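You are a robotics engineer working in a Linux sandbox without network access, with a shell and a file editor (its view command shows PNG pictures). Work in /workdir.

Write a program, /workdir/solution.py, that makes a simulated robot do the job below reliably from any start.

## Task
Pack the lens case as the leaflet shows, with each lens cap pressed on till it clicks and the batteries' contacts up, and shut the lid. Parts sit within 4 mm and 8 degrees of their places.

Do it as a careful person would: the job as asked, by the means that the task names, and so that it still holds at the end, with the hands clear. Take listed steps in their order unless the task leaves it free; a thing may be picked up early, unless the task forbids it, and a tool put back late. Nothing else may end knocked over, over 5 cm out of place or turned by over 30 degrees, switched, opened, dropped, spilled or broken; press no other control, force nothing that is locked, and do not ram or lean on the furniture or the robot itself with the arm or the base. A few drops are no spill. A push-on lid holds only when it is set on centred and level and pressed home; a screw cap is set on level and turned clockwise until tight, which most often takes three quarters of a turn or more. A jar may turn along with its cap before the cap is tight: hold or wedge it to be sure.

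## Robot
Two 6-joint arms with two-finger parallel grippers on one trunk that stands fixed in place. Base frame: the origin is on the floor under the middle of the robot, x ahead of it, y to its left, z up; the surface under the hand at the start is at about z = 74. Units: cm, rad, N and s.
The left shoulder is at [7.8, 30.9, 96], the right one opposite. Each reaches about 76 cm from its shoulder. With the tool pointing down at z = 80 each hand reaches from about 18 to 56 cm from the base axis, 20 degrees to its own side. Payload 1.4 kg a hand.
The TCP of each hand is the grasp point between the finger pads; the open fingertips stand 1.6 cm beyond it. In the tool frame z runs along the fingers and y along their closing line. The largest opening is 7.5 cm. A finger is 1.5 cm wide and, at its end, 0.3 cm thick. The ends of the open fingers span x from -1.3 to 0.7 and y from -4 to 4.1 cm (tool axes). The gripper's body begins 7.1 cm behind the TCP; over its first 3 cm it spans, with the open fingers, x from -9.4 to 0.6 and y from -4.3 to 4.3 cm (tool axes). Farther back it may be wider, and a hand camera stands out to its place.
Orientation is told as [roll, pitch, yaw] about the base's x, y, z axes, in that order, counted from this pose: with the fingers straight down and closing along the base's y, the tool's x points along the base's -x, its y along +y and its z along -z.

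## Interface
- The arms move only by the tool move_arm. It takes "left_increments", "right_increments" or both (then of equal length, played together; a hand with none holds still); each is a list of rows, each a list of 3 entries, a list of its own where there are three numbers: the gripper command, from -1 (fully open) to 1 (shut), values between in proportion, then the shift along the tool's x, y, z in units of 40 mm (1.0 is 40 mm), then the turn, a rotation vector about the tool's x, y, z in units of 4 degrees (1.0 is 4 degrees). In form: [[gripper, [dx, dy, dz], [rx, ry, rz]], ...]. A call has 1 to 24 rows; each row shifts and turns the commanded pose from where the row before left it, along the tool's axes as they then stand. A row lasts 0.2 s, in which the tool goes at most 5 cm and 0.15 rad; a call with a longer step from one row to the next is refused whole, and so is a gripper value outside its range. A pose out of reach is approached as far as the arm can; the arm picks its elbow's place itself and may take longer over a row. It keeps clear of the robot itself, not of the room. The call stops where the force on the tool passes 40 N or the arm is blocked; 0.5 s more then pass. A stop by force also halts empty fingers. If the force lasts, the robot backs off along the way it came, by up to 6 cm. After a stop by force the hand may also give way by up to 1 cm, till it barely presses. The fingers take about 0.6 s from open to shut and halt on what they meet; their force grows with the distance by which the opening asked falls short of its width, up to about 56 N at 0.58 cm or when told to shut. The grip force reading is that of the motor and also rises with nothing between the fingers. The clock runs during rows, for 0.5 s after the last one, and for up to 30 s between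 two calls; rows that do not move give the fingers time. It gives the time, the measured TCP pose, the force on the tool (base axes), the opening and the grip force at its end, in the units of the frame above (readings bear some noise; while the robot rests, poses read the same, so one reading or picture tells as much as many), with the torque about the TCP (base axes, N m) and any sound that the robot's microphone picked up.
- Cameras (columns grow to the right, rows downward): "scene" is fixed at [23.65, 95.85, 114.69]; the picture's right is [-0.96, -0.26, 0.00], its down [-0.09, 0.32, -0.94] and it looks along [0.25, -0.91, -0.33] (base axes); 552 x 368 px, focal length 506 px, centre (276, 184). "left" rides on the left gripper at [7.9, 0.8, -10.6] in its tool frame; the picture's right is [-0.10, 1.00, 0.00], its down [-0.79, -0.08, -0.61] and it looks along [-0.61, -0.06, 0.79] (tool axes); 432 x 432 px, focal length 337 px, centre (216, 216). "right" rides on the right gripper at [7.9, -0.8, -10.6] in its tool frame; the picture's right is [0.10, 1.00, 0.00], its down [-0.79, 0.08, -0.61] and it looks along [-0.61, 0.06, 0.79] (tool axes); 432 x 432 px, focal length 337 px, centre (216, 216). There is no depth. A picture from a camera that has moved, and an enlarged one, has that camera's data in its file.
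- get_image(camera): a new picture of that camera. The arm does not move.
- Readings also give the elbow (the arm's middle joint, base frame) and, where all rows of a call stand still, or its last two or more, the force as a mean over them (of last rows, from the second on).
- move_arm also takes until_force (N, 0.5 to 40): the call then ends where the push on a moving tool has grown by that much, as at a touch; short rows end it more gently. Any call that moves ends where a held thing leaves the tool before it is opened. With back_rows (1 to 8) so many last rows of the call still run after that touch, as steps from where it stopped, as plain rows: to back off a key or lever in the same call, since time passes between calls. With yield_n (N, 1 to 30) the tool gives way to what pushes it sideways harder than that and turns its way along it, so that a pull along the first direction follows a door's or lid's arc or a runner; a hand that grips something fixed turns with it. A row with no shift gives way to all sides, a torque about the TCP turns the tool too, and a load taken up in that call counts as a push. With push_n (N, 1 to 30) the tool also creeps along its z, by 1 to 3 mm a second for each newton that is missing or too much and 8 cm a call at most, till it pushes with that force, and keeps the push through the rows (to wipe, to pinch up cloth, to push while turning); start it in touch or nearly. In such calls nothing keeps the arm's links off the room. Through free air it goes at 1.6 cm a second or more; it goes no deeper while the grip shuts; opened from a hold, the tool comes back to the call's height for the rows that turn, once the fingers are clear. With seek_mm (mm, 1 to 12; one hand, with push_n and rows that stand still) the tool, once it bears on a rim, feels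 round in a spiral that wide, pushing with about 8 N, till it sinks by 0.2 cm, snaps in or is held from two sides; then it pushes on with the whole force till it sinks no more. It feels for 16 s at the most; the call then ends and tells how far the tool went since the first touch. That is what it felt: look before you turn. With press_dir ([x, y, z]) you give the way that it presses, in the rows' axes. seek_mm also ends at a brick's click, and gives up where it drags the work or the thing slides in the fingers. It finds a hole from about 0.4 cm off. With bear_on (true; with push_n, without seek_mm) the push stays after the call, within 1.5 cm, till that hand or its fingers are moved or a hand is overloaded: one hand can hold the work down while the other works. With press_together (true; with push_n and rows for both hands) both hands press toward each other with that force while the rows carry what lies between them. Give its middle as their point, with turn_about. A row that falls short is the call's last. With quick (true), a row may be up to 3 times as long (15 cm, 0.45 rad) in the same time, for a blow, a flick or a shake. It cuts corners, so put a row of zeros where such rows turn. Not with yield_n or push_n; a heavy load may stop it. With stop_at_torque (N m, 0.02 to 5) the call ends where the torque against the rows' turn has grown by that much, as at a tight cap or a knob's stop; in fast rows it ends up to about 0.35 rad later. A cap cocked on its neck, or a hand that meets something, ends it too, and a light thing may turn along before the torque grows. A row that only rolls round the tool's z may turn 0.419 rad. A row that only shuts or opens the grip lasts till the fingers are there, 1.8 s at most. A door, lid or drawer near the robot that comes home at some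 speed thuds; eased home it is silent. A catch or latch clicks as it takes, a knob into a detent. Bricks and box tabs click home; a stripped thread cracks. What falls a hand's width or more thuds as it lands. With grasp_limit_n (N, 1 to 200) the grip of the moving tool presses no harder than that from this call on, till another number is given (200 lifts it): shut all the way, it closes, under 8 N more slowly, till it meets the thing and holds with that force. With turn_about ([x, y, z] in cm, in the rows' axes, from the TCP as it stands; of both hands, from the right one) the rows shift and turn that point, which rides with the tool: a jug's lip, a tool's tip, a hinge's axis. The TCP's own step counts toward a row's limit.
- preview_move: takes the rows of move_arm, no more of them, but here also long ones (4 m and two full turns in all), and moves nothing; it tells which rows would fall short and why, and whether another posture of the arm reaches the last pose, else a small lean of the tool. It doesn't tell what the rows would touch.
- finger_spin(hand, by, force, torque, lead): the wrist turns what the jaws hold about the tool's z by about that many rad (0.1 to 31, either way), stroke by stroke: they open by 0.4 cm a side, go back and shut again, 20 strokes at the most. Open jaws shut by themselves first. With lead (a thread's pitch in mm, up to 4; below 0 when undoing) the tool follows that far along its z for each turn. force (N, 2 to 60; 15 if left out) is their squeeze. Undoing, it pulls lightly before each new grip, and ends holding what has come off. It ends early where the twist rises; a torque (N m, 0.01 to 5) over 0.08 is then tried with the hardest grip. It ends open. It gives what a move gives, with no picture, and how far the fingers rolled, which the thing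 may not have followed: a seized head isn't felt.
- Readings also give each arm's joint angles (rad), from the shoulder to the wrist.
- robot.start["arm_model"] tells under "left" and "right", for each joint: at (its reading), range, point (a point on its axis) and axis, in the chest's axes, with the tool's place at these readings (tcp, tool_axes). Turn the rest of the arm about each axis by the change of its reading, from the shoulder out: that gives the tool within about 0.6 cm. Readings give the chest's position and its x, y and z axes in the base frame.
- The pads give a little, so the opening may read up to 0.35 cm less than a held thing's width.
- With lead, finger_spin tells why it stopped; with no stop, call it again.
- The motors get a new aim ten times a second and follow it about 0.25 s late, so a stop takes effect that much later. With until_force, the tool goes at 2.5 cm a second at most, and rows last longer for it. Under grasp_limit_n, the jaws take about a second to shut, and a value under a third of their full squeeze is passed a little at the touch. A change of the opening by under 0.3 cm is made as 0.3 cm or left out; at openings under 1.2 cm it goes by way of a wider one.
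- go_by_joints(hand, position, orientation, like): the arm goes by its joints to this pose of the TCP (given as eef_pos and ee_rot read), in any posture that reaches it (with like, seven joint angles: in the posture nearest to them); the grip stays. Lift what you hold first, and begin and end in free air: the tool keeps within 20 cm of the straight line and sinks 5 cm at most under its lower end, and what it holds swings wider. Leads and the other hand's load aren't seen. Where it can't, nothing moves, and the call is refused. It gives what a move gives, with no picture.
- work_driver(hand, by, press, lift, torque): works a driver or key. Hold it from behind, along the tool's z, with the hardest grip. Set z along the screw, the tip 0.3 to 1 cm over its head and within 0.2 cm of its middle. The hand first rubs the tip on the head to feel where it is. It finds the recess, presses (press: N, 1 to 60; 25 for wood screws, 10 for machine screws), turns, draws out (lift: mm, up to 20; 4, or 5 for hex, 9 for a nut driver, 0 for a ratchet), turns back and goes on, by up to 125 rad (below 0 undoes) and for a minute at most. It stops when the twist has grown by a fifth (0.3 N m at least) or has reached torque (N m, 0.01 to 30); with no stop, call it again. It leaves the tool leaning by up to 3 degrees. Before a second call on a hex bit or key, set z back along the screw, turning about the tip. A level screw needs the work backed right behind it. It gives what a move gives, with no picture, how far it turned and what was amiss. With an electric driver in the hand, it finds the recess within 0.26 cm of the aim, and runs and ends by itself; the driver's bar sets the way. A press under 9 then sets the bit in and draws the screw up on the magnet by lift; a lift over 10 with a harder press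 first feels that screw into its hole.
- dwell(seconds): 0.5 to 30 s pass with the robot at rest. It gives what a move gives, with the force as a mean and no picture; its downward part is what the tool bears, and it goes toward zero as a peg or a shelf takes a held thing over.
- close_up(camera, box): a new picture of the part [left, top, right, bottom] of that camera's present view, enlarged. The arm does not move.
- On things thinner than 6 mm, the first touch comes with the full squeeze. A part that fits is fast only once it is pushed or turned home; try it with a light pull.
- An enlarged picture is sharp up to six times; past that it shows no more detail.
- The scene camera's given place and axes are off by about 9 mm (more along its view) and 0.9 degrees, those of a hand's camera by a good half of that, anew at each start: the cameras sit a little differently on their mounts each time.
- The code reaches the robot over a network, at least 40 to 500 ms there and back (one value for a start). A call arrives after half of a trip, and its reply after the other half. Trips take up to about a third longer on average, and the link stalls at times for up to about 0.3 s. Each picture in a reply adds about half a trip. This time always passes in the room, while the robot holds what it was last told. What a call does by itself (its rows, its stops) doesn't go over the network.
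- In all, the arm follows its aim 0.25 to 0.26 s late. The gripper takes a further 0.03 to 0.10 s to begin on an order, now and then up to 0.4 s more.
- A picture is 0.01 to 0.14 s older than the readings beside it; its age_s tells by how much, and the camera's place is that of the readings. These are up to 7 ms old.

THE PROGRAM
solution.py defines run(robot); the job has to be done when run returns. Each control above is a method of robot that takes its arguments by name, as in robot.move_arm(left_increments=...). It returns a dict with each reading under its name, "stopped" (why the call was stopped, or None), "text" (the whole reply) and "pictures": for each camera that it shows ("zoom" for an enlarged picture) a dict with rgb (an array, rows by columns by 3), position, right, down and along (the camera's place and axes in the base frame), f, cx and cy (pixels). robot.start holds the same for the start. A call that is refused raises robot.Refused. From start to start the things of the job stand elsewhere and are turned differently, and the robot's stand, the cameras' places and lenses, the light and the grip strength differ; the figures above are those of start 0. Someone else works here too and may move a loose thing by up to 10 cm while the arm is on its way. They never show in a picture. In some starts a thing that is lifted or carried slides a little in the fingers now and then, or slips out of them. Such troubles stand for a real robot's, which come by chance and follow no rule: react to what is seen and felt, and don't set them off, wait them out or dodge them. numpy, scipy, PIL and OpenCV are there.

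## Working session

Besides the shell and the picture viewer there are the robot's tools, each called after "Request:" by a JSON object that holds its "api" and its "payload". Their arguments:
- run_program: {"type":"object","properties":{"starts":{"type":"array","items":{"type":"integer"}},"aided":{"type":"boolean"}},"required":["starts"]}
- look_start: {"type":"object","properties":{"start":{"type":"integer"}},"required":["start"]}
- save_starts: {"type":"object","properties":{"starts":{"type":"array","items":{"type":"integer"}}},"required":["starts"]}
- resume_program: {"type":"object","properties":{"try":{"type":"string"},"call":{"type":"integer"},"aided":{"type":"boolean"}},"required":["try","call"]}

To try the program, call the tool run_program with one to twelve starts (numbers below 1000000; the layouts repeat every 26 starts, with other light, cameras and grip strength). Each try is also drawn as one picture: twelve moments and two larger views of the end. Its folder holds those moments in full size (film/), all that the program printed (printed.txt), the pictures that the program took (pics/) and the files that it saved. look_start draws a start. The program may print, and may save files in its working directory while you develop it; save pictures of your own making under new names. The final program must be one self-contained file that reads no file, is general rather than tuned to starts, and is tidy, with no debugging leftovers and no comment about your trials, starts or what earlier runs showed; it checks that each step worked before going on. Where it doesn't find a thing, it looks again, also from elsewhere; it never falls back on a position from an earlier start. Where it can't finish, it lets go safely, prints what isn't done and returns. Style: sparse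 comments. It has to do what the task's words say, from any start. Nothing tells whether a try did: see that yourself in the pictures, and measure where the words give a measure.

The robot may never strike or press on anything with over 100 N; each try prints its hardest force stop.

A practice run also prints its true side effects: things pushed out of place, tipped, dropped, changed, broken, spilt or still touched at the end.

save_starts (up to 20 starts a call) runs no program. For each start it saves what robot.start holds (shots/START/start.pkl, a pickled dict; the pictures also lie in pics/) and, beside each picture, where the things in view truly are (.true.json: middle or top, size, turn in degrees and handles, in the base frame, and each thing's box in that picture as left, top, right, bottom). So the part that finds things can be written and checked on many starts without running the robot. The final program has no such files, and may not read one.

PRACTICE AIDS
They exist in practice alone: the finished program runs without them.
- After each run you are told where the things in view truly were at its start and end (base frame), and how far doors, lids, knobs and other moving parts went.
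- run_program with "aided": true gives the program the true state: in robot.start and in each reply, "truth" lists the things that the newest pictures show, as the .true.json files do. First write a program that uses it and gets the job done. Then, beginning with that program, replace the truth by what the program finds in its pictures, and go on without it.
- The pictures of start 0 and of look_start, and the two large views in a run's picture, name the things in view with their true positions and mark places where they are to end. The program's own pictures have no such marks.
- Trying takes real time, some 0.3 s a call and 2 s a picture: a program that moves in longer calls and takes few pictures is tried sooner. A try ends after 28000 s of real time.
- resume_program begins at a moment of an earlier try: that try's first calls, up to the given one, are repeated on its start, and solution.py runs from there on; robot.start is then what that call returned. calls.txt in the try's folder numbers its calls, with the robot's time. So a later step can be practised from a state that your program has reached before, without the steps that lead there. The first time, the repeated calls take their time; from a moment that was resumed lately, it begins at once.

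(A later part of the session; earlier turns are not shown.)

```bash
cd /workdir; cat src/d_world.py
```

```text
# What is known of the table and of the arms' own errors.

class Calibration:
    """Kalman filter over the case's x, y and yaw and, for each arm, the errors of its joints, base and camera."""

    SIGMA = [0.01, 0.008, 0.008, 0.035, 0.025, 0.04] + [0.9, 0.35, 0.2, 0.003, 0.007, 1e-4] + [0.35, 0.35, 0.65] + [0.004] * 3
    BASE_TILT = -1 * DEG

    def __init__(self):
        self.x = np.zeros(39)
        self.forget()

    def forget(self):
        self.P = doubt(2, 2, 0.1, *self.SIGMA * 2)

    def errors(self, side, x=None):
        return (self.x if x is None else x)[12 - 9 * side:30 - 9 * side].reshape(3, 6)

    def base(self, side, x=None):
        foot = shift(6, 30 * side, 96)
        return foot @ from_twist(self.errors(side, x)[1]) @ turn(1, self.BASE_TILT) @ inv(foot)

    def tool(self, side, q, x=None):
        return self.base(side, x) @ fk(side, q + self.errors(side, x)[0])

    def joints(self, side, T):
        """The joint readings at which the tool truly is at T."""
        return ik(side, inv(self.base(side)) @ T) - self.errors(side)[0]

    def mount(self, side, x=None):
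        return camera_mount(side) @ from_twist(self.errors(side, x)[2])

    def case(self, x=None):
        return flat(*(self.x if x is None else x)[:3], FOAM)

    def put_case(self, pose, sigma):
        self.x[:3] = pose[0, 3], pose[1, 3], yaw_of(pose)
        self.P[:3, :] = self.P[:, :3] = 0
        self.P[:3, :3] = doubt(sigma, sigma, sigma / 15)

    def expect(self, side, relative):
        """A relative pose as the filter expects it, its derivative by the state, and its covariance."""
        T, H = relative(self.x), np.zeros((6, len(self.x)))
        for k in np.r_[:3, 12 - 9 * side:30 - 9 * side]:
            H[:, k] = to_twist(inv(T) @ relative(self.x + 1e-4 * np.eye(len(self.x))[k])) / 1e-4
        joints = H[:, 12 - 9 * side:18 - 9 * side]
        return T, H, H @ self.P @ H.T + 0.0022 ** 2 * joints @ joints.T + doubt(0.03, 0.03, 0.05, 0.002, 0.002, 0.002)

    def learn(self, expected, fit):
        T, H, S = expected
        change, gain = to_twist(inv(T) @ fit.pose), self.P @ H.T @ np.linalg.inv(S)
        if change @ np.linalg.solve(S, change) > 60:
            return False
        self.x += gain @ change
        self.P -= gain @ (S - fit.doubt) @ gain.T
        return True


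def peaks(poses, scores, apart, count, least):
    chosen = []
    while len(chosen) < count and len(scores) and scores.max() > least:
        chosen.append(poses[scores.argmax()])
        far = norm(poses[:, :2, 3] - chosen[-1][:2, 3]) > apart
        poses, scores = poses[far], scores[far]
    return chosen


def best_near(view, model, pose, half, step, yaws, gap):
    x, y, yaw = grid(span(half, step), span(half, step), yaws)
    poses = pose @ flat(x, y, yaw, 0)
    scores = match(view, model, poses, gap)
    return poses[scores.argmax()], scores.max()


class World:
    def __init__(self):
        self.calibration = Calibration()
        self.parts = make_parts()
        self.rack = Thing('rack', '', (13, 7.2, 2), rack_edges(0.4), rack_edges(1.6), 0.8, np.pi)
        self.leaflet, self.table, self.case_known, self.case_lost, self.lid = None, None, False, False, LID_OPEN
        self.empty = []

    @property
    def case(self):
        return self.calibration.case()

    def solids(self, skip=(), case=None, lid=None):
        case = self.case if case is None else case
        solids = [t.solid(None if t.seat is None else case @ t.seat) for t in self.parts + [self.rack]
                  if t.pose is not None and t not in skip]
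        if self.case_known:
            solids += case_solids(case, self.lid if lid is None else lid)
        if self.leaflet is not None:
            solids += [Solid(self.leaflet @ SHEET, (-21, 21), (-15, 15), (-1, 0.1), owner='leaflet'),
                       Solid(self.leaflet, (-21, 21), (11, 19.5), (0, 20), owner='leaflet')]
        return [s for s in solids if s.owner not in skip]

    def leaflet_outline(self):
        if self.leaflet is None:
            return np.zeros((0, 4))
        x, y = grid(span(21, 1.5), (-0.5, 8))
        return np.c_[apply(self.leaflet, np.c_[x, y, 0 * x])[:, :2], 0 * x + 0.5, 3.5 + 2 * y]

    def in_sight(self, eye, points, skip=(), margin=0.1, solids=None):
        clear = np.ones(points.shape[:-1], bool)
        for solid in self.solids(skip) if solids is None else solids:
            clear &= ~solid.blocks(eye, points, margin)
        return clear

    def unhidden(self, view, model, pose, skip):
        clear = self.in_sight(view.pose[:3, 3], apply(pose, model.place), skip)
        return Edges(model.rows[clear]) if clear.sum() > 8 else None

    def visible(self, view, thing, pose):
        """The thing's edges that nothing hides; the rack's go together with those of the filters in it."""
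        model = self.unhidden(view, thing.model, pose, (thing,))
        for part in self.racked() if model and thing is self.rack else ():
            own = self.unhidden(view, part.model, part.pose, (part,))
            model = Edges(model.rows, own.moved(inv(thing.pose) @ part.pose)) if own else model
        return model

    def see_fingers(self, view):
        """Finds how the camera sits on its mount, from the outline of the open fingers."""
        side = view.arm.side
        expected = self.calibration.expect(side, lambda x: inv(self.calibration.mount(side, x)))
        poses = shift(*grid(span(1.6, 0.08), span(1.6, 0.08), span(2.4, 0.24))) @ expected[0]
        start = poses[match(view, FINGER_EDGES, view.pose @ poses, 0.1).argmax()]
        fit = Fit(view, FINGER_EDGES, start, (0.3, 0.2, 0.1, 0.08), expected[2], expected[0])
        return fit.support > 0.7 and self.calibration.learn(expected, fit)

    def see_case(self, view):
        """Fits the case near where it is expected. Gives its pose as this picture has it, or None."""
        cal, side = self.calibration, view.arm.side
        if self.shown(view) < 18:
            return None
        expected = cal.expect(side, lambda x: inv(cal.tool(side, view.q, x) @ cal.mount(side, x)) @ cal.case(x))
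        T, _, S = expected
        model = self.unhidden(view, CASE_EDGES, self.case, ('case',))
        unsure = np.sqrt(max(S[0, 0], S[1, 1]))
        start, _ = best_near(view, model, self.case, min(3 * unsure + 0.5, 5), 0.25,
                             span(min(3 * np.sqrt(S[5, 5]), 0.2), 0.025), 0.22)
        fit = Fit(view, model, inv(view.pose) @ start, (0.5, 0.3, 0.15, 0.08)[int(unsure < 0.4):], S, T)
        labels = (model.step[fit.index].sum(1) > 0).sum()
        clear = fit.support > 0.55 and labels >= (30 if unsure > 0.5 else 12) or fit.support > 0.8 and unsure < 0.5
        return fit.world if clear and fit.count >= 16 and cal.learn(expected, fit) else None

    def search_case(self, views):
        """Looks for the coloured labels anywhere, and tries the case at every turn about each."""
        guesses = []
        for view in views:
            spots = self.spots(view, FOAM, 0.45, 0, ())
            for colour, at in (('green', (LENSES['green'][2], 0.7)), ('blue', (FILTERS['blue'], -7.34))):
                blob = Edges(marking(circle(0, 0, 0, 0.6, 8), ON_TABLE[colour]))
                for spot in peaks(spots, match(view, blob, spots, 0.55), 2.5, 4, 0.3):
                    x, y, yaw = grid(span(0.7, 0.7), [0], span(np.pi, 3 * DEG))
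                    poses = spot @ turn(2, yaw) @ shift(x - at[0], y - at[1])
                    pose = poses[match(view, CASE_EDGES, poses, 0.35).argmax()]
                    guesses.append((view, *best_near(view, CASE_EDGES, pose, 0.6, 0.3, span(3 * DEG, 1.5 * DEG), 0.3)))
        for view, pose, score in sorted(guesses, key=lambda g: -g[2])[:6]:
            self.calibration.put_case(pose, 2.0)
            self.case_known = True
            if score > 0.25 and self.see_case(view) is not None:
                return True
        self.case_known = False
        return False

    def calibrate(self, views, fingers):
        """The second round starts afresh from the first one's result, so that an early misfit doesn't stay."""
        for again in (False, True):
            if again:
                self.calibration.forget()
                for view in fingers:
                    self.see_fingers(view)
            for view in sorted(views, key=self.shown, reverse=True):
                self.see_case(view)

    def shown(self, view):
        clear = self.in_sight(view.pose[:3, 3], apply(self.case, CASE_EDGES.place), ('case',))
        return (clear & np.isfinite(view.colours(self.case, CASE_EDGES.place)[:, 0])).sum()

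    def spots(self, view, z, step, height, solids, around=None, within=0.0):
        """Places on the table whose point at this height the picture shows."""
        x, y = grid(np.arange(21, 82, step), np.arange(-62, 62, step))
        points = np.c_[x, y, 0 * x + z + height]
        if around is not None:
            points = points[norm(points[:, :2] - around[:2]) < within]
        eye = view.pose[:3, 3]
        uv = view.pixels(apply(inv(view.pose), points))
        keep = np.all((uv > 0) & (uv < view.size - 1), 1) & (norm(points - eye) < 62)
        points, uv = points[keep], uv[keep].astype(int)
        points = points[np.isfinite(view.log[uv[:, 1], uv[:, 0], 0])]
        for solid in solids:
            points = points[~solid.blocks(eye, points) & (solid.distance(points - [0, 0, height - 0.5]) > 0.8)]
        return shift(points[:, 0], points[:, 1], z)

    def search_leaflet(self, views):
        model, views = leaflet_edges(), [view.without(case_solids(self.case)) for view in views]
        x, y, yaw = grid(np.arange(48, 82, 1.2), np.arange(-55, 56, 1.6), np.radians(np.arange(-126, -53, 6)))
        poses = flat(x, y, yaw)
        for gap, half, step in ((1.2, 1.6, 0.4), (0.6, 0.6, 0.2), (0.4, 0, 1)):
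            total, middles = np.zeros(len(poses)), (poses @ [5, 3.4, 6.6, 1])[:, :3]
            for view in views:
                near = np.flatnonzero(np.all(np.abs(view.pixels(apply(inv(view.pose), middles)) - view.centre) < 230, 1))
                total[near] += np.maximum(match(view, model, poses[near], gap) - 0.3, 0)
            best = poses[total.argmax()]
            x, y, yaw = grid(span(half, step), span(half, step), span(3 * half * DEG, 3 * step * DEG))
            poses = best @ flat(x, y, yaw, 0)
        self.leaflet = best if total.max() > 0.7 else None

    def measure_table(self, views):
        """Bounds within which there surely is table: its front edge as seen, else as far as things stand on it."""
        corners = np.vstack([s.corners() for s in self.solids(('lid', 'leaflet'))])[:, :2]
        self.table = np.array([corners.min(0), corners.max(0)])
        y, xs = span(50, 2), np.arange(14, self.table[0, 0] + 1.5, 0.4)
        edge = Edges(marking((np.c_[0 * y, y, 0 * y], EY, -EX), (-1, -0.2, 0.6)))
        scores = sum(match(view, edge, flat(xs, 0), 0.5) for view in views)
        if scores.max() > 2.5:
            self.table[0, 0] = xs[scores.argmax()]

    def fit_standing(self, view, thing, pose, hue=0.3):
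        """Fits a thing that stands upright at about this pose; None if the picture doesn't show it there."""
        model = self.visible(view, thing, pose)
        if model is None:
            return None
        fit = Fit(view, model, inv(view.pose) @ pose, (0.3, 0.15, 0.08),
                  doubt(0.5, 0.5, 0.15, 0.008, 0.008, 0.1 if thing.period else 0.001))
        fit.seen *= len(model.rows) / len(thing.model.rows)
        if fit.seen < 0.3 or fit.count < 10 or not thing.painted(view, model, fit, hue):
            return None
        fit.thing, fit.view = thing, view
        # A narrow gap tells a thing's sharp edges from the soft ones of a patch of light.
        sharp = match(view, model, fit.world[None], max(0.04, 1.5 * norm(fit.pose[:3, 3]) / view.f))[0]
        fit.merit = max(sharp, 0) * fit.support * min(fit.seen + 0.2, 1)
        return fit

    def refit(self, view, thing, pose, within):
        model = self.visible(view, thing, pose)
        if model is None:
            return None
        for step in (within / 7, within / 30):
            pose, _ = best_near(view, model, pose, 7 * step, step, span(step * bool(thing.period), step / 4), max(step, 0.1))
        return self.fit_standing(view, thing, pose, 0.55)

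    def sightings(self, view, things, around=None, within=0.0):
        """Every place where this picture seems to show one of these things."""
        found, spots = [], {}
        big = [s for s in self.solids() if isinstance(s.owner, str)]
        for thing in {t.name: t for t in things}.values():
            step = 1.1 * thing.gap
            if thing.kind not in spots:
                spots[thing.kind] = self.spots(view, TABLE, step, 0.8 * thing.size[2], big, around, within)
            poses = thing.plausible(view, spots[thing.kind])
            many = 1 if thing.colour in ('red', 'green') else 3
            for pose in peaks(poses, match(view, thing.rough, poses, thing.gap), 2.5, many, 0.3):
                pose, score = best_near(view, thing.model, pose, step, step / 3, span(0.12 * bool(thing.period), 0.04), 0.17)
                found.append(self.fit_standing(view, thing, pose) if score > 0.25 else None)
        return [fit for fit in found if fit and fit.merit > 0.15]

    def assign(self, fits, things):
        """Gives the things, the surest first, the places on which their sightings agree; yields each with its votes."""
        fits = list(fits)
        while True:
            solids, names = self.solids(), [t.name for t in things if t.pose is None]
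            fits = [f for f in fits if f.thing.name in names
                    and sum(norm(f.world[:2, 3] - place) < 1.5 for place in self.empty) < 2
                    and all(s.distance(f.world[:3, 3] + EZ * 0.7) > 0.3 * f.thing.size[1] for s in solids)]
            groups = [[g for g in fits if g.thing.name == f.thing.name and norm(g.world[:2, 3] - f.world[:2, 3]) < 1.2]
                      for f in fits]
            votes = [sum(g.merit ** 3 for g in group) for group in groups]
            if not fits or max(votes) < 0.1:
                return
            group = groups[int(np.argmax(votes))]
            best = max(group, key=lambda f: f.merit / norm(f.pose[:3, 3]))
            thing = next(t for t in things if t.name == best.thing.name and t.pose is None)
            thing.pose = level(best.world, TABLE)
            yield thing, max(votes)
            fits = [f for f in fits if f not in group]
            if thing is self.rack and thing.pose is not None:
                self.fill_rack([f.view for f in group])

    def floor(self, points):
        return np.where(case_solids(self.case)[0].distance(points * [1, 1, 0] + (FOAM - 1) * EZ) < 0, FOAM - 0.15, TABLE)

    def without_others(self, view, part):
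        return view.without([s for s in self.solids((part,)) if s.owner in self.parts])

    def tumbled_scores(self, view, part, middles):
        """For each place of the part's middle and each attitude, how well the picture shows it so."""
        model, attitudes = part.any_side(12), part.attitudes()
        chunks = [shift(*chunk.T)[:, None] @ attitudes for chunk in np.array_split(middles, len(middles) // 40 + 1)]
        return np.vstack([match(view, model, poses.reshape(-1, 4, 4), 0.4).reshape(poses.shape[:2]) for poses in chunks])

    def tumbled_poses(self, view, part, middle, within):
        """The likely poses of a part whose middle shows near this point, with their scores."""
        across = apply(view.pose, np.c_[tuple(grid(span(within, 0.35), span(within, 0.35), [0]))]) - view.pose[:3, 3]
        scores = self.tumbled_scores(view, part, middle + across)
        poses, chosen = shift(*(middle + across)[scores.argmax(0)].T) @ part.attitudes(), []
        # Poses in which the part could lie still on a level surface come first.
        for pose in poses[np.argsort(-scores.max(0) - 0.2 * is_square(poses))]:
            if len(chosen) < 36 and not any(is_square(pose) == is_square(other) and lean_of(inv(pose) @ other) < 0.4
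                                            and (not part.period or abs(pose[:3, 0] @ other[:3, 0]) > 0.9) for other in chosen):
                chosen.append(pose)
        return climb(view, part.any_side(24), np.array(chosen), part.middle,
                     [(0.3, 0.12), (0.2, 0.08), (0.15, 0.06), (0.1, 0.04), (0.08, 0.03), (0.06, 0.02)])

    def tumbled_sightings(self, view, part, within):
        """Poses near its last place in which this picture seems to show the part, the likeliest first."""
        view, solids = self.without_others(view, part), [s for s in self.solids() if isinstance(s.owner, str)]
        middles = np.vstack([self.spots(view, floor, 0.6, part.size.min() / 3 + 0.8, solids[floor > TABLE:], part.last_place, within)
                             for floor in (TABLE, FOAM - 0.15)])[:, :3, 3]
        middles = middles[middles[:, 2] == self.floor(middles)] + (part.size.min() / 3 + 0.8) * EZ
        if not len(middles):
            return []
        found = []
        for spot in peaks(shift(*middles.T), self.tumbled_scores(view, part, middles).max(1), 3, 4, 0.3):
            poses, scores = self.tumbled_poses(view, part, spot[:3, 3], 0.35)
            found.append((scores.max(), poses[scores.argmax()]))
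        return [pose for score, pose in sorted(found, key=lambda f: -f[0]) if score > 0.35]

    def make_out(self, views, part):
        """Finds how the part lies from close pictures taken from different sides; says if they agree on it."""
        views = [self.without_others(view, part) for view in views]
        poses, total = self.tumbled_poses(views[0], part, (part.pose @ part.middle)[:3, 3], 2.1)
        for view in views[1:]:
            poses, scores = climb(view, part.any_side(24), poses, part.middle,
                                  [(0.7, 0), (0.4, 0), (0.25, 0.01), (0.12, 0.01), (0.08, 0.01), (0.06, 0.01)])
            total += scores
        total = total / len(views)
        best = np.argmax(total + 0.05 * is_square(poses))
        if total[best] > 0.4:
            self.lay(part, poses[best])
        return total[best] > 0.4

    def lay(self, part, pose):
        """Takes a tumbled part to be at this pose, and to rest on the surface under it if it nearly does."""
        if part.kind == 'filter':
            pose = min(pose @ twins(part), key=lean_of)
        rack, middle = self.rack.pose, (pose @ part.middle)[:3, 3]
        racked = part.kind == 'filter' and rack is not None and self.rack.solid().distance(pose[:3, 3]) < 0
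        floor = TABLE + RACK_FLOOR if racked else self.floor(middle)
        rests = (is_square(pose) or racked and lean_of(pose) < 0.12) and abs(part.lowest(pose) - floor) < 0.9
        part.pose = shift(z=rests * (floor - part.lowest(pose))) @ pose
        if rests and lean_of(pose) < 0.12 and floor < FOAM - 1:
            part.pose, part.tumbled = level(pose, floor), False

    def refit_tumbled(self, view, part, within):
        view, model = self.without_others(view, part), part.any_side(48)
        model = self.unhidden(view, model, part.pose, (part, *self.parts)) or model
        poses, scores = climb(view, model, part.pose[None].repeat(6, 0), part.middle,
                              [(within / 2, 0.04), (0.3, 0.04), (0.15, 0.03), (0.1, 0.02)])
        pose, square = poses[scores.argmax()], is_square(part.pose)
        # The distance is taken more from what was known than from the size in the picture.
        ray = (pose @ part.middle)[:3, 3] - view.pose[:3, 3]
        pose = shift(*ray / ray[2] * (part.pose @ part.middle - pose @ part.middle)[2, 3]) @ pose
        fit = Fit(view, model, inv(view.pose) @ pose, (0.25, 0.15, 0.08),
                  outer_doubt(pose, 0.4, 0.4, *((0.15, 0.002, 0.002) if square else (0.3, 0.04, 0.04)), 0.06))
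        return fit if fit.support > 0.55 and fit.count > 20 else None

    def seated(self, view, part, seat):
        """Whether the picture shows the part in this seat rather than raised out of it or not at all."""
        pose = self.case @ seat
        x, y, z = grid(span(0.4, 0.08), span(0.4, 0.08), np.arange(-0.2, DEPTH + 0.3, 0.1))
        scores = match(view, self.unhidden(view, part.close, pose, (part,)) or part.close, pose @ shift(x, y, z), 0.08)
        return scores[z < 0.35].max() > max(0.5, scores.max() - 0.08)

    def fill_rack(self, views):
        """Tells the filters in the rack's three slots apart by how warm their colour is."""
        top = np.c_[tuple(grid([0], span(2, 0.5), [4.95]))]
        slots = [self.rack.pose @ shift(x, 0, RACK_FLOOR) for x in RACK_SLOTS]
        logs = [np.vstack([view.colours(slot, top) for view in views]) for slot in slots]
        warmth = [np.nan_to_num(log[:, 0] - log[:, 2]).sum() / (np.isfinite(log[:, 0]).sum() + 1) for log in logs]
        for colour, k in zip(('blue', 'grey', 'orange'), np.argsort(warmth)):
            self.part('filter', colour).pose = slots[k]

    def racked(self):
        if self.rack.pose is None:
            return []
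        return [p for p in self.loose('filter') if p.pose is not None and lean_of(p.pose) < 0.3
                and self.rack.solid().distance(p.pose[:3, 3]) < 0]

    def move(self, thing, pose):
        for part in self.racked() if thing is self.rack else ():
            part.pose = pose @ inv(thing.pose) @ part.pose
        thing.pose = pose

    def loose(self, kind=None):
        return [p for p in self.parts if p.seat is None and kind in (None, p.kind)]

    def free_seats(self, part):
        return [seat for seat in part.seats() if not any(np.array_equal(seat, p.seat) for p in self.parts)]

    def part(self, kind, colour):
        return next(p for p in self.parts if (p.kind, p.colour) == (kind, colour))
```

```bash
cd /workdir; cat src/e_body.py src/f_arm.py src/g_look.py
```

```text
# The arms' shape as balls (x, y, z, radius), and paths that keep it clear of things.

def balls(a, b, count):
    return np.linspace(a, b, count)


FINGER = np.vstack([balls((0.45, 0.15, 1.45, 0.2), (0.35, 0.35, -1.2, 0.35), 5),
                    balls((-0.4, 0.12, 1.45, 0.17), (-1.7, 0.15, 0.15, 0.2), 3),
                    balls((-2.5, 0.2, -0.8, 0.25), (-4.8, 0.3, -3.4, 0.3), 4),
                    balls((0.15, 0.6, -2.3, 0.6), (-0.4, 1.4, -5.3, 1.3), 3),
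                    balls((-1.2, 0.3, -1.2, 0.35), (-3.2, 0.9, -4.8, 0.9), 3),
                    balls((-6.3, 0.4, -4.1, 0.4), (-9.1, 0.5, -4.8, 0.5), 3),
                    balls((-3.5, 1.2, -6.5, 1.3), (-8.3, 1.0, -6.5, 1.2), 3)])
PALM = np.vstack([balls((x, -2.9, -8.4, 2.1), (x, 2.9, -8.4, 2.1), 3) for x in (-1, -4.4, -7.8)]
                 + [balls((-4.4, 0, -11.5, 3.6), (-4.4, 0, -16.6, 3.6), 3),
                    balls((1.5, 0, -12.3, 1.3), (5.5, 0, -12.3, 1.3), 3), [[8.5, 0, -11.5, 2.3]]])
WRIST_BALLS = np.array([[0, 0, 0, 4.5], [0, 0, 4, 4], [-4, 0, WRIST, 4], [3, 0, WRIST, 3.5]])
FORE_BALLS = balls((0, 0, 0, 5), (0, 0, FORE - 4, 4), 6)
UPPER_BALLS = balls((0, 0, 8, 5), (0, 0, UPPER - 5, 5), 3)
STAND = [Solid(shift(), (-20, 17.3), (-47, 47), (0, 89), owner='stand')]


def hand_balls(width):
    finger = FINGER + [0, width / 2, 0, 0]
    return np.vstack([finger, finger * [1, -1, 1, 1], PALM])


def part_balls(thing, hold):
    """A held part's rims, in the tool frame."""
    x, y, z = thing.size
    rim = oblong(0, 0, 0, x, y, 1.0)[0] if thing.period else circle(0, 0, 0, x / 2, 14)[0]
    points = apply(hold, np.vstack([rim + EZ * h for h in np.linspace(0, z, int(z / 2) + 2)] + [0 * EZ]))
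    return np.c_[points, np.zeros(len(points))]


class Trouble(Exception):
    """A step didn't go as planned; the caller may try again."""


LEVER = np.array([40, 40, 32, 22, 18, 10])


class Arm:
    def __init__(self, robot, world, side):
        self.robot, self.world, self.side = robot, world, side
        self.name = 'left' if side > 0 else 'right'
        self.heard = ''
        self.read(robot.start)
        self.command = fk(side, self.q)
        self.take_up()
        self.grip, self.other = -1.0, None
        self.held, self.hold, self.first_hold, self.held_width = None, None, None, 0.0
        self.lens = robot.start['pictures'][self.name]
        self.eye = inv(self.aim) @ np.r_[self.lens['position'], 1]
        self.park = np.array([0.75 * side, -0.3, 1.75, 1.48, 0, 0])

    def read(self, reply):
        roll, pitch, yaw = reply[self.name + '_ee_rot']
        self.q = ik(self.side, shift(*reply[self.name + '_eef_pos']) @ turn(2, yaw) @ turn(1, pitch) @ turn(0, roll) @ DOWN)
        self.width, self.force = reply[self.name + '_gripper_width'], np.array(reply[self.name + '_ft_force'])
        self.stopped, self.fell_short = reply['stopped'], 'out of reach' in reply['text']
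        self.heard += ''.join(line for line in reply['text'].splitlines() if line.startswith('heard'))

    def take_up(self):
        """Counts the posture as the aim; the command's lead over it makes up for the joints' sag and friction."""
        self.aim, self.lead = fk(self.side, self.q), ik(self.side, self.command) - self.q

    def command_for(self, q):
        return fk(self.side, np.clip(q + self.lead, Q_LOW - Q_SPARE, Q_HIGH + Q_SPARE))

    def tool_at(self, q):
        return self.world.calibration.tool(self.side, q)

    def joints(self, T):
        return self.world.calibration.joints(self.side, T)

    @property
    def tool(self):
        return self.tool_at(self.q)

    @property
    def mount(self):
        return self.world.calibration.mount(self.side)

    def frames(self, q):
        cal = self.world.calibration
        return [cal.base(self.side) @ T for T in links(self.side, q + cal.errors(self.side)[0])]

    def solids(self, q):
        upper, fore, wrist, tool = self.frames(q)
        return [Solid(upper, (-5, 5), (-5, 5), (-10, UPPER + 4)), Solid(fore, (-5, 5), (-5, 5), (0, FORE + 4)),
                Solid(wrist, (-8, 6), (-5, 5), (0, WRIST + 4)), Solid(tool, (-10, 11), (-7, 7), (-17, 5))]

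    def gaps(self, q, solids, width=None, load=None):
        """For each posture, the distance from the solids (4 at most) and the height over the table."""
        hand = hand_balls(self.width if width is None else width)
        shapes = UPPER_BALLS, FORE_BALLS, WRIST_BALLS, hand if load is None else np.vstack([hand, load])
        gap, low = np.full((2, q.size // 6), [[4.0], [np.inf]])
        for T, shape in zip(self.frames(q.reshape(-1, 6)), shapes):
            points, radii = apply(T.astype(np.float32), shape[:, :3].astype(np.float32)), shape[:, 3].astype(np.float32)
            axes = np.ascontiguousarray(points.T)
            least, most = (axes - radii[:, None]).min(1), (axes + radii[:, None]).max(1)
            low = np.minimum(low, least[2])
            for solid in solids:
                middle, reach = solid.pose[:3, 3:], solid.reach[:, None] + 4
                near = np.flatnonzero(((least < middle + reach) & (most > middle - reach)).all(0))
                if len(near):
                    gap[near] = np.minimum(gap[near], (solid.distance(points[near]) - radii).min(1))
        return np.stack([gap, low - TABLE], -1).reshape(*q.shape[:-1], 2)

    def obstacles(self, skip=()):
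        return self.world.solids((self.held, *skip)) + STAND + self.other.solids(self.other.q)

    @property
    def load(self):
        return None if self.held is None else part_balls(self.held, self.hold)

    def play(self, poses, rest=1, **options):
        """Commands the tool through poses as the readings would give them. Says if it went without a stop."""
        poses = list(poses)
        poses += (poses[-1:] or [self.aim]) * rest
        for start in range(0, len(poses), 24):
            rows = []
            for self.aim in poses[start:start + 24]:
                step = to_twist(inv(self.command) @ self.command_for(ik(self.side, self.aim)))
                step /= max(1, norm(step[:3]) / 4.9, norm(step[3:]) / 0.148)
                self.command = self.command @ from_twist(step)
                rows.append([self.grip, (step[:3] / 4).tolist(), (step[3:] / (4 * DEG)).tolist()])
            self.read(self.robot.move_arm(**{self.name + '_increments': rows}, **options))
            self.fell_short |= not self.stopped and norm((fk(self.side, self.q) - self.aim)[:3, 3]) > 6
            if self.stopped or self.fell_short:
                self.command = self.command_for(self.q) if self.fell_short else fk(self.side, self.q)
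                self.take_up()
            if self.held is not None and self.width < self.held_width - 0.45:
                raise Trouble(f'the {self.held.name} has slipped out')
            if self.stopped or self.fell_short:
                return False
        return True

    def line(self, T, step=1.0, rest=1, **options):
        """Straight to the true pose T. The aim stays where it is put, so that a push can be taken back."""
        goal = fk(self.side, self.joints(T))
        way = np.r_[goal[:3, 3] - self.aim[:3, 3], to_twist(inv(self.aim) @ goal)[3:]]
        swing = np.abs(self.joints(T) - ik(self.side, self.aim))[:3].max()
        count = int(max(norm(way[:3]) / step, max(norm(way[3:]), min(swing, 1)) / min(0.06 * step + 0.02, 0.14))) + 1
        poses = [shift(*way[:3] * k) @ self.aim @ from_twist(np.r_[0, 0, 0, way[3:] * k])
                 for k in np.arange(1, count + 1) / count]
        return self.play(poses, rest, **options)

    def go(self, T, step=1.0):
        """Straight through free air; the joints' sag and friction are taken up into the aim."""
        if not self.line(T, step):
            raise Trouble(f'the {self.name} hand met something')
        self.take_up()

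    def push(self, T, force, step=0.5):
        return self.line(self.tool_at(loaded(self.side, self.joints(T), force)), step, 2)

    def settle(self, T, within, height=0.15):
        """Nudges the hand till it rests at T; the joints stick and slip by about a millimetre."""
        for _ in range(12):
            error = T[:3, 3] - self.tool[:3, 3]
            askew = to_twist(inv(self.tool) @ T)[3:] * [1, 1, 0.6]
            if norm(askew) > 1.2 * DEG or norm(error) > 0.4:
                self.go(T)
            elif norm(error[:2]) > within or abs(error[2]) > height:
                error *= [1, 1, abs(error[2]) > height / 2]
                self.play([shift(*error * 0.75) @ self.aim], 0)
            else:
                break
        self.take_up()

    def set_width(self, width, rows=1, **options):
        self.grip = float(np.clip(1 - width / 3.75, -1, 1))
        self.play([], rows, **options)

    def upright(self, q):
        """The nearest postures in which a held part stands upright, as far as the joints allow."""
        if self.held is None or not len(q):
            return q
        pose = self.tool_at(q) @ self.hold
        axis = unit(np.cross(pose[:, :3, 2], EZ)) * lean_of(pose)[:, None]
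        pose[:, :3, :3] = Rotation.from_rotvec(axis).as_matrix() @ pose[:, :3, :3]
        return np.clip(self.joints(pose @ inv(self.hold)), Q_LOW + 0.25 * np.eye(6)[2], Q_HIGH)

    def way(self, a, b, pace):
        q = np.linspace(a, b, int(norm((b - a) * LEVER) / pace) + 2)
        change = self.upright(q) - q
        if np.abs(change[[0, -1]]).max() > 0.5 or np.abs(np.diff(change, axis=0)).max() > 0.3:
            return q
        return q + change - np.linspace(change[0], change[-1], len(q))

    def route(self, goal, solids):
        """Postures to pass on the way. Margins shrink toward an end that is itself close to something."""
        load, ends = self.load, np.array([self.q, goal])
        at_ends = self.gaps(ends, solids, load=load)

        def free(a, b):
            qs = self.way(a, b, 1.3)
            away = norm((qs[:, None] - ends) * LEVER)[..., None]
            need = np.minimum((at_ends - 0.15 + away * [slope, 0.1 + 1.3 * slope]).min(1), [2.5, 8.0])
            return (self.gaps(qs, solids, load=load) >= need).all()

        slope, trees, tools = 0.15, ([[ends[0]]], [[ends[1]]]), fk(self.side, ends)
        lifts = ik(self.side, np.vstack([shift(z=up) @ tools @ shift(z=-back) for up, back in ((4, 4), (7, 0), (0, 7))]))
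        found = free(*ends) and [ends[0], ends[1]]
        for slope, spread in zip(*grid((0.15, 0.1, 0.05, 0.01), (4, 7, 11, 16, 22))):
            if found:
                break
            vias = ends[0] + (ends[1] - ends[0]) * RANDOM.uniform(-0.2, 1.2, (150, 1)).clip(0, 1)
            vias = np.clip(vias + RANDOM.normal(0, spread, vias.shape) / LEVER, Q_LOW, Q_HIGH)
            vias = self.upright(vias) if slope > 0.07 else vias
            vias = vias[(self.gaps(vias, solids, load=load) > np.minimum(at_ends.min(0) + 1, [2.5, 8])).all(1)]
            vias = sorted(vias, key=lambda v: norm((ends - v) * LEVER).sum())[:16]
            for via in list(lifts[(slack(lifts) > 0) & (spread == 7)]) + vias:
                joined = [next((path + [via] for path in sorted(tree, key=lambda p: norm((p[-1] - via) * LEVER))[:2]
                                if free(path[-1], via)), None) for tree in trees]
                if all(joined):
                    found = joined[0] + joined[1][-2::-1]
                    break
                for tree, path in zip(trees, joined):
                    tree += [path] if path else []
        if not found:
            raise Trouble(f'no way for the {self.name} arm')
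        for k in range(len(found) - 2, 0, -1):
            if free(found[k - 1], found[k + 1]):
                del found[k]
        return found

    def travel(self, goal, skip=()):
        """Along a free route, the slower the nearer it comes to things or to the arm's full stretch."""
        solids = self.obstacles(skip)
        path, poses = self.route(goal, solids), []
        for a, b in zip(path, path[1:]):
            qs = self.way(a, b, 0.25)
            Ts, room = fk(self.side, qs), self.gaps(qs, solids, load=self.load).min(1)
            steps = inv(Ts[:-1]) @ Ts[1:]
            turns = np.maximum(Rotation.from_matrix(steps[:, :3, :3]).magnitude(), np.abs(np.diff(qs, axis=0))[:, :3].max(1))
            speed = np.clip(np.minimum(0.6 + 0.85 * room, 5 * (qs[:, 2] - BEND)), 1, 4)
            time = np.r_[0, np.cumsum(np.maximum(norm(steps[:, :3, 3]), 29 * turns) / speed[1:])]
            ticks = np.linspace(0, time[-1], int(time[-1]) + 2)[1:]
            poses += list(fk(self.side, np.stack([np.interp(ticks, time, angles) for angles in qs.T], 1))) + [Ts[-1]]
        if not self.play(poses):
            raise Trouble(f'the {self.name} arm met something')
        self.take_up()

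    def look(self, points=None):
        """A picture taken at rest; given points, an enlarged one of the square that holds them."""
        for _ in range(5):
            picture = self.robot.get_image(camera=self.name)['pictures'][self.name] if points is None else self.enlarge(points)
            if norm(picture['position'] - (fk(self.side, self.q) @ self.eye)[:3]) < 0.25:
                break
            self.play([], 3)
            self.take_up()
        return View(picture, self)

    def enlarge(self, points):
        X, size = apply(inv(self.tool @ self.mount), points), len(self.lens['rgb'])
        uv = X[:, :2] / np.maximum(X[:, 2:], 1) * self.lens['f'] + [self.lens['cx'], self.lens['cy']]
        side = int(np.clip(np.ptp(uv, axis=0).max(), size / 6, size))
        left, top = np.clip((uv.min(0) + uv.max(0) - side) / 2, 0, size - side).astype(int).tolist()
        return self.robot.close_up(camera=self.name, box=[left, top, left + side, top + side])['pictures']['zoom']

    def sees(self, q, points, solids):
        """Which points lie, from each posture, in the part of the picture that the fingers leave free."""
        cameras = self.tool_at(q) @ self.mount
        X = apply(inv(cameras), points)
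        u, v = np.abs(X[..., 0] / X[..., 2]), X[..., 1] / X[..., 2]
        shown = (X[..., 2] > 8) & (v > -0.56) & ((u < 0.56) & (v < -0.16) | (u < 0.17) & (v < 0.22))
        return shown & self.world.in_sight(cameras[..., None, :3, 3], points + 0 * X, solids=solids, margin=0.5)

    def postures(self, count):
        q = RANDOM.uniform([-1.25, -0.6, 0.5, 0.3, -0.9, -1.95], [1.25, 1.3, 2.3, 1.48, 0.9, 1.95], (count, 6))
        tool = fk(self.side, q)
        return q[(np.abs(tool[:, 2, 3] - 95) < 12) & (tool[:, 2, 2] < -0.55) & (tool[:, 0, 3] > 20)]

    def go_to_best(self, q, cost):
        """Goes to the cheapest of these postures that is well clear of everything and can be got to."""
        q = q[np.argsort(cost)[:min(400, np.isfinite(cost).sum())]]
        for goal in q[(self.gaps(q, self.obstacles(), load=self.load) > [3, 8.5]).all(1)][:4]:
            try:
                self.route(goal, self.obstacles())
            except Trouble:
                continue
            self.travel(goal)
            return True
        return False


# Finding things.

SWEEP = [(heading, *joints) for headings, joints in (((0.4, 0, -0.4, -0.8), (-0.2, 1.8, 1.48, 0, 0)),
                                                     ((-0.8, -0.4, 0, 0.4), (0.25, 1.25, 1.48, 0, 0)),
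                                                     ((0.2, -0.15, -0.5, -0.85), (0.58, 0.92, 1.45, -0.25, 1.57)))
         for heading in headings]
CELLS = np.c_[tuple(grid(np.arange(23, 78, 2.5), np.arange(-55, 56, 2.5), [TABLE + 1.4]))]


class Lookout:
    def __init__(self, robot):
        self.world, self.lost = World(), None
        self.arms = [Arm(robot, self.world, side) for side in (-1, 1)]
        self.arms[0].other, self.arms[1].other = self.arms[::-1]

    def use(self, arm):
        if norm((arm.other.q - arm.other.park) * LEVER) > 4:
            arm.other.travel(arm.other.park)

    def view(self, arm, points=None):
        view = arm.look(points)
        view.hide_gripper()
        return view

    def survey(self):
        world, views, fingers = self.world, [], []
        for arm in self.arms:
            arm.go(shift(z=max(102 - arm.tool[2, 3], 0)) @ arm.tool, 2.5)
        for arm in self.arms:
            self.use(arm)
            own = []
            for q in SWEEP:
                arm.travel(np.array(q) * [arm.side, 1, 1, 1, arm.side, arm.side])
                own.append(arm.look())
            fingers.append(copy.copy(own[0]))
            fingers[-1].log = np.mean([view.log for view in own], 0)
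            world.see_fingers(fingers[-1])
            for view in own:
                view.hide_gripper()
            views += own
        if not (world.search_case(views[::2]) or world.search_case(views[1::2])):
            raise Trouble('the case was not found')
        world.calibrate(views, fingers)
        world.search_leaflet(views)
        for arm in self.arms[::-1]:
            self.use(arm)
            for roll in (-1.0, 0.0, 1.0):
                views += self.view_of(arm, apply(world.case, CASE_EDGES.place[::5]), ('case',), 30, roll)
        world.calibrate(views, fingers)
        world.search_leaflet(views)
        self.search([t for t in world.parts if t.kind != 'filter'] + [world.rack], views, looks=8)
        world.measure_table(views)

    def view_of(self, arm, points, skip, distance, roll=None):
        """Moves to where the points show well and takes a picture: a list of one view, or of none."""
        q, middle = arm.postures(6000), points.mean(0)
        q = q[arm.sees(q, middle[None], [])[:, 0]]
        ray = (arm.tool_at(q) @ arm.mount)[:, :3, 3] - middle
        shown = arm.sees(q, points, self.world.solids(skip)).mean(1)
        cost = 12 * (1 - shown) + np.abs(norm(ray) - distance) / 5 + np.abs(np.arccos(unit(ray)[:, 2]) - 0.45) * 4
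        cost += norm((q - arm.q) * LEVER) / 40 if roll is None else 2 * np.abs(q[:, 5] - roll) + np.abs(q[:, 4])
        return [self.view(arm)] if arm.go_to_best(q, np.where(shown > 0.25, cost, np.inf)) else []

    def cover(self, view):
        eye = view.pose[:3, 3]
        shown = np.isfinite(view.colours(shift(), CELLS)[:, 0]) & self.world.in_sight(eye, CELLS, margin=1.0)
        return shown * np.clip((55 - norm(CELLS - eye)) / 25, 0, 0.8)

    def search(self, things, views=(), near=None, looks=20):
        """Looks from ever new places, at what has been seen least, until the things are found and confirmed."""
        world, fits, views = self.world, [], list(views)
        wanted = np.ones(len(CELLS)) if near is None else 0.03 + (norm(CELLS[:, :2] - near[:2]) < 12)
        wanted = wanted * np.clip((76 - np.minimum(*[norm(CELLS[:, :2] - [6, y]) for y in (30, -30)])) / 8, 0, 1)
        for left in range(looks, -1, -1):
            for view in views:
                fits += world.sightings(view, [t for t in things if t.pose is None])
                wanted *= 1 - self.cover(view)
            for thing, votes in world.assign(fits, things):
                place = thing.pose[:2, 3]
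                if votes < 0.9 and not self.confirm(thing):
                    thing.pose, fits = None, [f for f in fits if f.thing.name != thing.name
                                              or norm(f.world[:2, 3] - place) > 1.5]
            if all(t.pose is not None for t in things):
                return True
            wanted *= np.min([s.distance(CELLS) for s in world.solids()], 0) > 1
            views = self.view_most(wanted) if left else []
        return False

    def view_most(self, wanted):
        big, options = [s for s in self.world.solids() if isinstance(s.owner, str)], []
        cells = np.argsort(-wanted)[:250]
        for arm in self.arms:
            if arm.held is None:
                q = arm.postures(3000)
                q = q[(arm.gaps(q, arm.obstacles()) > [3, 8.5]).all(1)]
                reach = norm(CELLS[cells] - (arm.tool_at(q) @ arm.mount)[:, None, :3, 3])
                gain = (arm.sees(q, CELLS[cells], big) * np.clip((55 - reach) / 25, 0, 0.8)) @ wanted[cells]
                options.append((gain.max() * (1.3 if norm(arm.q - arm.park) > 0.2 else 1), arm, q, gain))
        _, arm, q, gain = max(options, key=lambda option: option[0])
        self.use(arm)
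        return [self.view(arm)] if arm.go_to_best(q, -gain) else []

    def confirm(self, thing):
        arms = sorted(self.arms, key=lambda arm: -arm.side * thing.pose[1, 3])
        for arm in (arms[0], arms[0] if abs(thing.pose[1, 3]) > 20 else arms[1]):
            self.use(arm)
            if self.view_of(arm, thing.solid().corners(), (thing,), 24) and self.inspect(arm, thing) is not None:
                return True
        return False

    def inspect(self, arm, thing, within=1.2):
        """Refines a resting thing's pose from an enlarged picture. Gives the pose as this hand sees it, or None."""
        world = self.world
        seen = world.rack if thing in world.racked() else thing
        view = self.view(arm, np.vstack([seen.solid().corners(within), thing.solid().corners(within)]))
        fit = world.refit(view, seen, seen.pose, within)
        if fit is None or fit.merit < 0.32:
            return None
        world.move(seen, level(fit.world, TABLE))
        return shift(z=fit.world[2, 3] - TABLE) @ thing.pose
```

```bash
cd /workdir; cat src/h_plan.py
```

```text
# Choosing grips. A grip is the tool's pose in the part's frame; grips are tabled by yaw and by tilt of the hand.

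TILTS = np.radians(np.arange(-16, 57, 8))
BITE = {'lens': 0.95, 'cap': 1.15, 'filter': 1.3, 'battery': 1.5}
SQUEEZE = {'lens': 40, 'cap': 50, 'filter': 25, 'battery': 35}
Carry = namedtuple('Carry', 'cost arm part grip pose seat')


def cheapest(options):
    return min(options, key=lambda option: option[0])


def grips(part):
    yaws = np.arange(0, 2 * np.pi - 0.01, np.pi / 2 if part.period else np.pi / 10)
    pad = part.size[2] - BITE[part.kind] + 0.5 * np.cos(TILTS) + 0.65 * np.abs(np.sin(TILTS))
    return turn(2, yaws)[:, None] @ shift(z=pad) @ turn(1, -TILTS) @ DOWN @ shift(z=-1.1)


def breadth(part, grip):
    if part.period:
        return np.abs(grip[..., :2, 1]) @ part.size[:2]
    return part.size[0] - 0.62 * (part.kind == 'lens') + 0 * grip[..., 0, 0]


def hover(tool, height):
    """The tool drawn back, halfway between straight up and along its fingers."""
    way = EZ - tool[..., :3, 2]
    return shift(*np.moveaxis(way / way[..., 2:] * np.asarray(height)[..., None], -1, 0)) @ tool


def hover_height(tool):
    return np.maximum(TABLE + 8.6 - tool[..., 2, 3], 3.5)


def strain(arm, stations, solids, width):
    """How awkward it is to work through each column of tool poses; infinite where it can't be done."""
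    q = arm.joints(np.array(stations))
    room, cost = slack(q).min(0), np.full(q.shape[1:-1], np.inf)
    for opening in np.unique(np.round(width, 1)):
        rows = (room > 0.03) & (np.round(width, 1) == opening)
        if rows.any():
            gap, height = np.moveaxis(arm.gaps(q[:, rows], solids, opening).min(0), -1, 0)
            cost[rows] = np.where((gap > 0.3) & (height > 0.15), 0.5 / np.clip(gap, 0.3, 2), np.inf)
    tilt = np.arccos(np.clip(-stations[0][..., 2, 2], -1, 1))
    stretch = np.clip(BEND + 0.7 - q[..., 2].min(0), 0, 0.45)
    return (cost + 0.06 / (np.abs(room) + 0.04) + (tilt / 0.6) ** 2 + (stretch / 0.35) ** 2
            + 0.4 * q[0, ..., 4] ** 2 + 0.12 * q[0, ..., 5] ** 2)


def pick_strain(arm, part, pose, solids):
    tool = pose @ grips(part)
    stations = [tool, shift(z=2.5) @ tool] + [hover(tool, k * hover_height(tool)) for k in (0.5, 1)]
    return strain(arm, stations, solids, np.minimum(breadth(part, grips(part)) + 1.7, 7.5))


def rise(part):
    return 3.0 if part.kind == 'cap' else DEPTH + 3.5


def place_strain(arm, part, pose, solids):
    tool = pose @ grips(part)
    cost = strain(arm, [shift(z=k * rise(part)) @ tool for k in (0, 0.5, 1)], solids, breadth(part, grips(part)) + 1.0)
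    if part.kind == 'cap':
        # A hand that gives way sideways when it presses down would drag the cap off centre.
        q = arm.joints(tool)
        give = (fk(arm.side, loaded(arm.side, q, EZ)) - fk(arm.side, q))[..., :3, 3]
        cost += (np.arccos(unit(give)[..., 2]) / 0.55) ** 2
    return cost


def best_carry(arm, part, picks, places, pose, seat=None):
    """The cheapest grip that suits both ends, with the part turned in its place as that needs."""
    count = len(picks)
    total = picks[:, None] + places[None]
    if part.period:
        total[(np.arange(count)[:, None] + np.arange(count)) % 2 == 1] = np.inf
    # A part that has given trouble is tried with other grips.
    pick, place, tilt = np.unravel_index((total + part.failures * RANDOM.random(total.shape)).argmin(), total.shape)
    return Carry(total[pick, place, tilt], arm, part, grips(part)[pick, tilt], pose @ turn(2, (place - pick) * 2 * np.pi / count), seat)


def free_spots(world, part, solids, count):
    """Random poses on the table with room around them, and how much."""
    (front, right), (_, left) = world.table
    spots = flat(*RANDOM.uniform([front + 5.5, right + 2, -np.pi], [56, left - 2, np.pi], (count, 3)).T)
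    room = np.min([s.distance(spots[:, :3, 3] + EZ * z) for s in solids for z in (1, 5)], 0) - part.size[:2].max() / 2
    return spots[room > 2.5], room[room > 2.5]


# Swinging the lid: the open fingers straddle its edge and ride along with it.

Swing = namedtuple('Swing', 'cost arm way goal')
LID_PLAY = 5 * DEG


def straddle(edge, heading, slant, roll):
    """The tool in the lid's frame, pointing along heading in the lid's plane and by slant down through it."""
    half, sin, cos = LID_DEPTH / 2, np.abs(np.sin(slant)), np.cos(slant)
    depth = half * sin + 1.7
    aside = np.sign(slant) * ((half + depth * sin) / cos - half * cos) / 2
    frame = shift(edge[..., 0], edge[..., 1], half) @ turn(2, heading) @ turn(1, slant)
    return frame @ shift(depth - 1.6, 0, aside) @ turn(1, np.pi / 2) @ turn(2, roll)


def lid_angles(way, start, goal, gap, count):
    """From the angle start to goal, but no lower than where the led point is gap above the case."""
    return np.linspace(start, np.maximum(goal, -gap / way[..., 1]), count, axis=-1)


def lid_path(case, way, angles):
    """Tool poses at the lid's angles. A way holds the point on the edge, its inward heading, the hand's own
    heading and slant at the start and at the end, and its roll."""
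    x, y, inward, veer0, veer1, slant0, slant1, roll = [c[..., None] for c in np.moveaxis(way, -1, 0)]
    share = np.clip((LID_OPEN - angles) / (LID_OPEN - 0.15), 0, 1)
    return lid_frame(case, angles) @ straddle(np.stack([x, y], -1), inward + veer0 + (veer1 - veer0) * share,
                                              slant0 + (slant1 - slant0) * share, roll)


def plan_lid(arm, world, case, start, goal, skip=()):
    """The cheapest way for this arm to lead the lid from one angle to another."""
    edges = [(x, -LID_LENGTH, np.pi / 2) for x in (-13, -9, -5, 5, 9, 13)] + [(-15.5, -15, 0), (15.5, -15, np.pi)]
    k, *rest = grid(range(len(edges)), span(0.9, 0.3), span(0.9, 0.3), span(0.6, 0.2), [0.45, 0.58], [-np.pi / 2, np.pi / 2])
    ways = np.c_[(np.array(edges)[k], *rest)]
    ways = ways[slack(arm.joints(lid_path(case, ways, np.full((1, 1), max(start, goal)))[:, 0])) > 0.04]
    angles = lid_angles(ways, start, goal, 2.2, 7)[:, [0, *range(7), 6]]
    tools = lid_path(case, ways, angles) @ shift(z=-5 * np.r_[1, np.zeros(7), goal > 0])
    q = arm.joints(tools)
    room = slack(q).min(1)
    cost = 0.1 / (np.abs(room) + 0.05) + np.square(ways[:, 3:6]).sum(1) + np.abs(np.diff(q, axis=1)).max((1, 2))
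    solids, hand = world.solids(('lid', *skip), case) + STAND, hand_balls(7.5)
    for best in np.split(np.argsort(np.where(room > 0.04, cost, np.inf))[:min(700, (room > 0.04).sum())], [40, 200]):
        for station in range(8, -1, -1):
            if len(best):
                points = apply(inv(lid_frame(case, angles[best, station])) @ tools[best, station], hand[:, :3])
                lid = np.min([s.distance(points + HINGE * EY) - hand[:, 3] for s in case_solids(shift(), 0)[2:]], (0, 2))
                rest = arm.gaps(q[best, station], solids, 7.5)
                best = best[(rest > [0.1 if station > 6 else 0.5, 1]).all(1) & (lid > 0.1)]
        if len(best):
            return Swing(cost[best[0]], arm, ways[best[0]], goal)
    return Swing(np.inf, arm, None, goal)


# Sliding the case: the shut fingers stand in an empty pocket and pull. It trails like a sledge.

CASE_CENTRE, CASE_GYRATION, PIN_DEPTH = np.array([0, 2.0]), 13.0, 1.8
Drag = namedtuple('Drag', 'arm pocket way length poses')


def trail(case, pocket, ways, steps):
    """The case's pose after each centimetre for which the pocket is pulled along each of the ways."""
    point, yaw, poses = (case @ np.r_[pocket, 0, 1])[:2], np.full(len(ways), yaw_of(case)), []
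    lever = pocket - CASE_CENTRE
    for step in range(1, steps + 1):
        r = turn(2, yaw)[:, :2, :2] @ lever
        yaw = yaw + (r[:, 0] * ways[:, 1] - r[:, 1] * ways[:, 0]) / (CASE_GYRATION ** 2 + lever @ lever)
        poses.append(flat(*(point + step * ways).T, yaw, FOAM) @ shift(*-pocket))
    return np.stack(poses, 1)


def pin_poses(arm, point):
    """Tool poses, by roll and tilt, with the shut fingers' ends at a point of the foam's plane, sunk into it."""
    heading = np.arctan2(point[1] - 30 * arm.side, point[0] - 6)
    lean = flat(*point[:2], heading, FOAM - PIN_DEPTH) @ turn(2, span(0.5, 0.5))[:, None] @ turn(1, -TILTS[1:-1])
    return lean[:, :, None] @ DOWN @ turn(2, span(1.6, 0.8)) @ shift(z=-1.6)


def pin_strain(arm, world, case, pocket, skip=()):
    tool = pin_poses(arm, case @ np.r_[pocket, 0, 1])
    stations = [hover(tool, height) for height in (PIN_DEPTH + 1, PIN_DEPTH + 5)]
    cost = strain(arm, stations, world.solids(skip, case) + STAND, np.zeros(tool.shape[:-2]))
    return np.where(slack(arm.joints(tool)) > 0.03, cost, np.inf)


def outline(thing):
    """Upright discs (x, y, radius, height) that stand for a thing seen from above."""
    if thing.kind == 'rack':
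        points = apply(thing.pose, oblong(0, 0, 0, *thing.size[:2] - 1, 1.5)[0])
        return np.array([[x, y, 0.7, 2] for x, y, _ in points])
    radius = (norm(thing.size[:2]) if thing.period else thing.size[0]) / 2
    return np.array([[*thing.pose[:2, 3], radius, thing.size[2] + 0.5]])


def clearance(cases, discs):
    """How far each disc stays from the case, its handle and its open lid, for many poses of the case."""
    x, y, _ = np.moveaxis(apply(inv(cases), discs[:, :3]), -1, 0)
    back = np.where(discs[:, 3] <= 2, HINGE + 0.5, HINGE + 3.7 + 0.33 * discs[:, 3])
    boxes = (np.abs(x) - 15.5, np.maximum(y - back, -8.7 - y)), (np.abs(x) - 4.8, np.abs(y + 9.4) - 2)
    return np.min([np.hypot(np.maximum(a, 0), np.maximum(b, 0)) for a, b in boxes], 0) - discs[:, 2]
```

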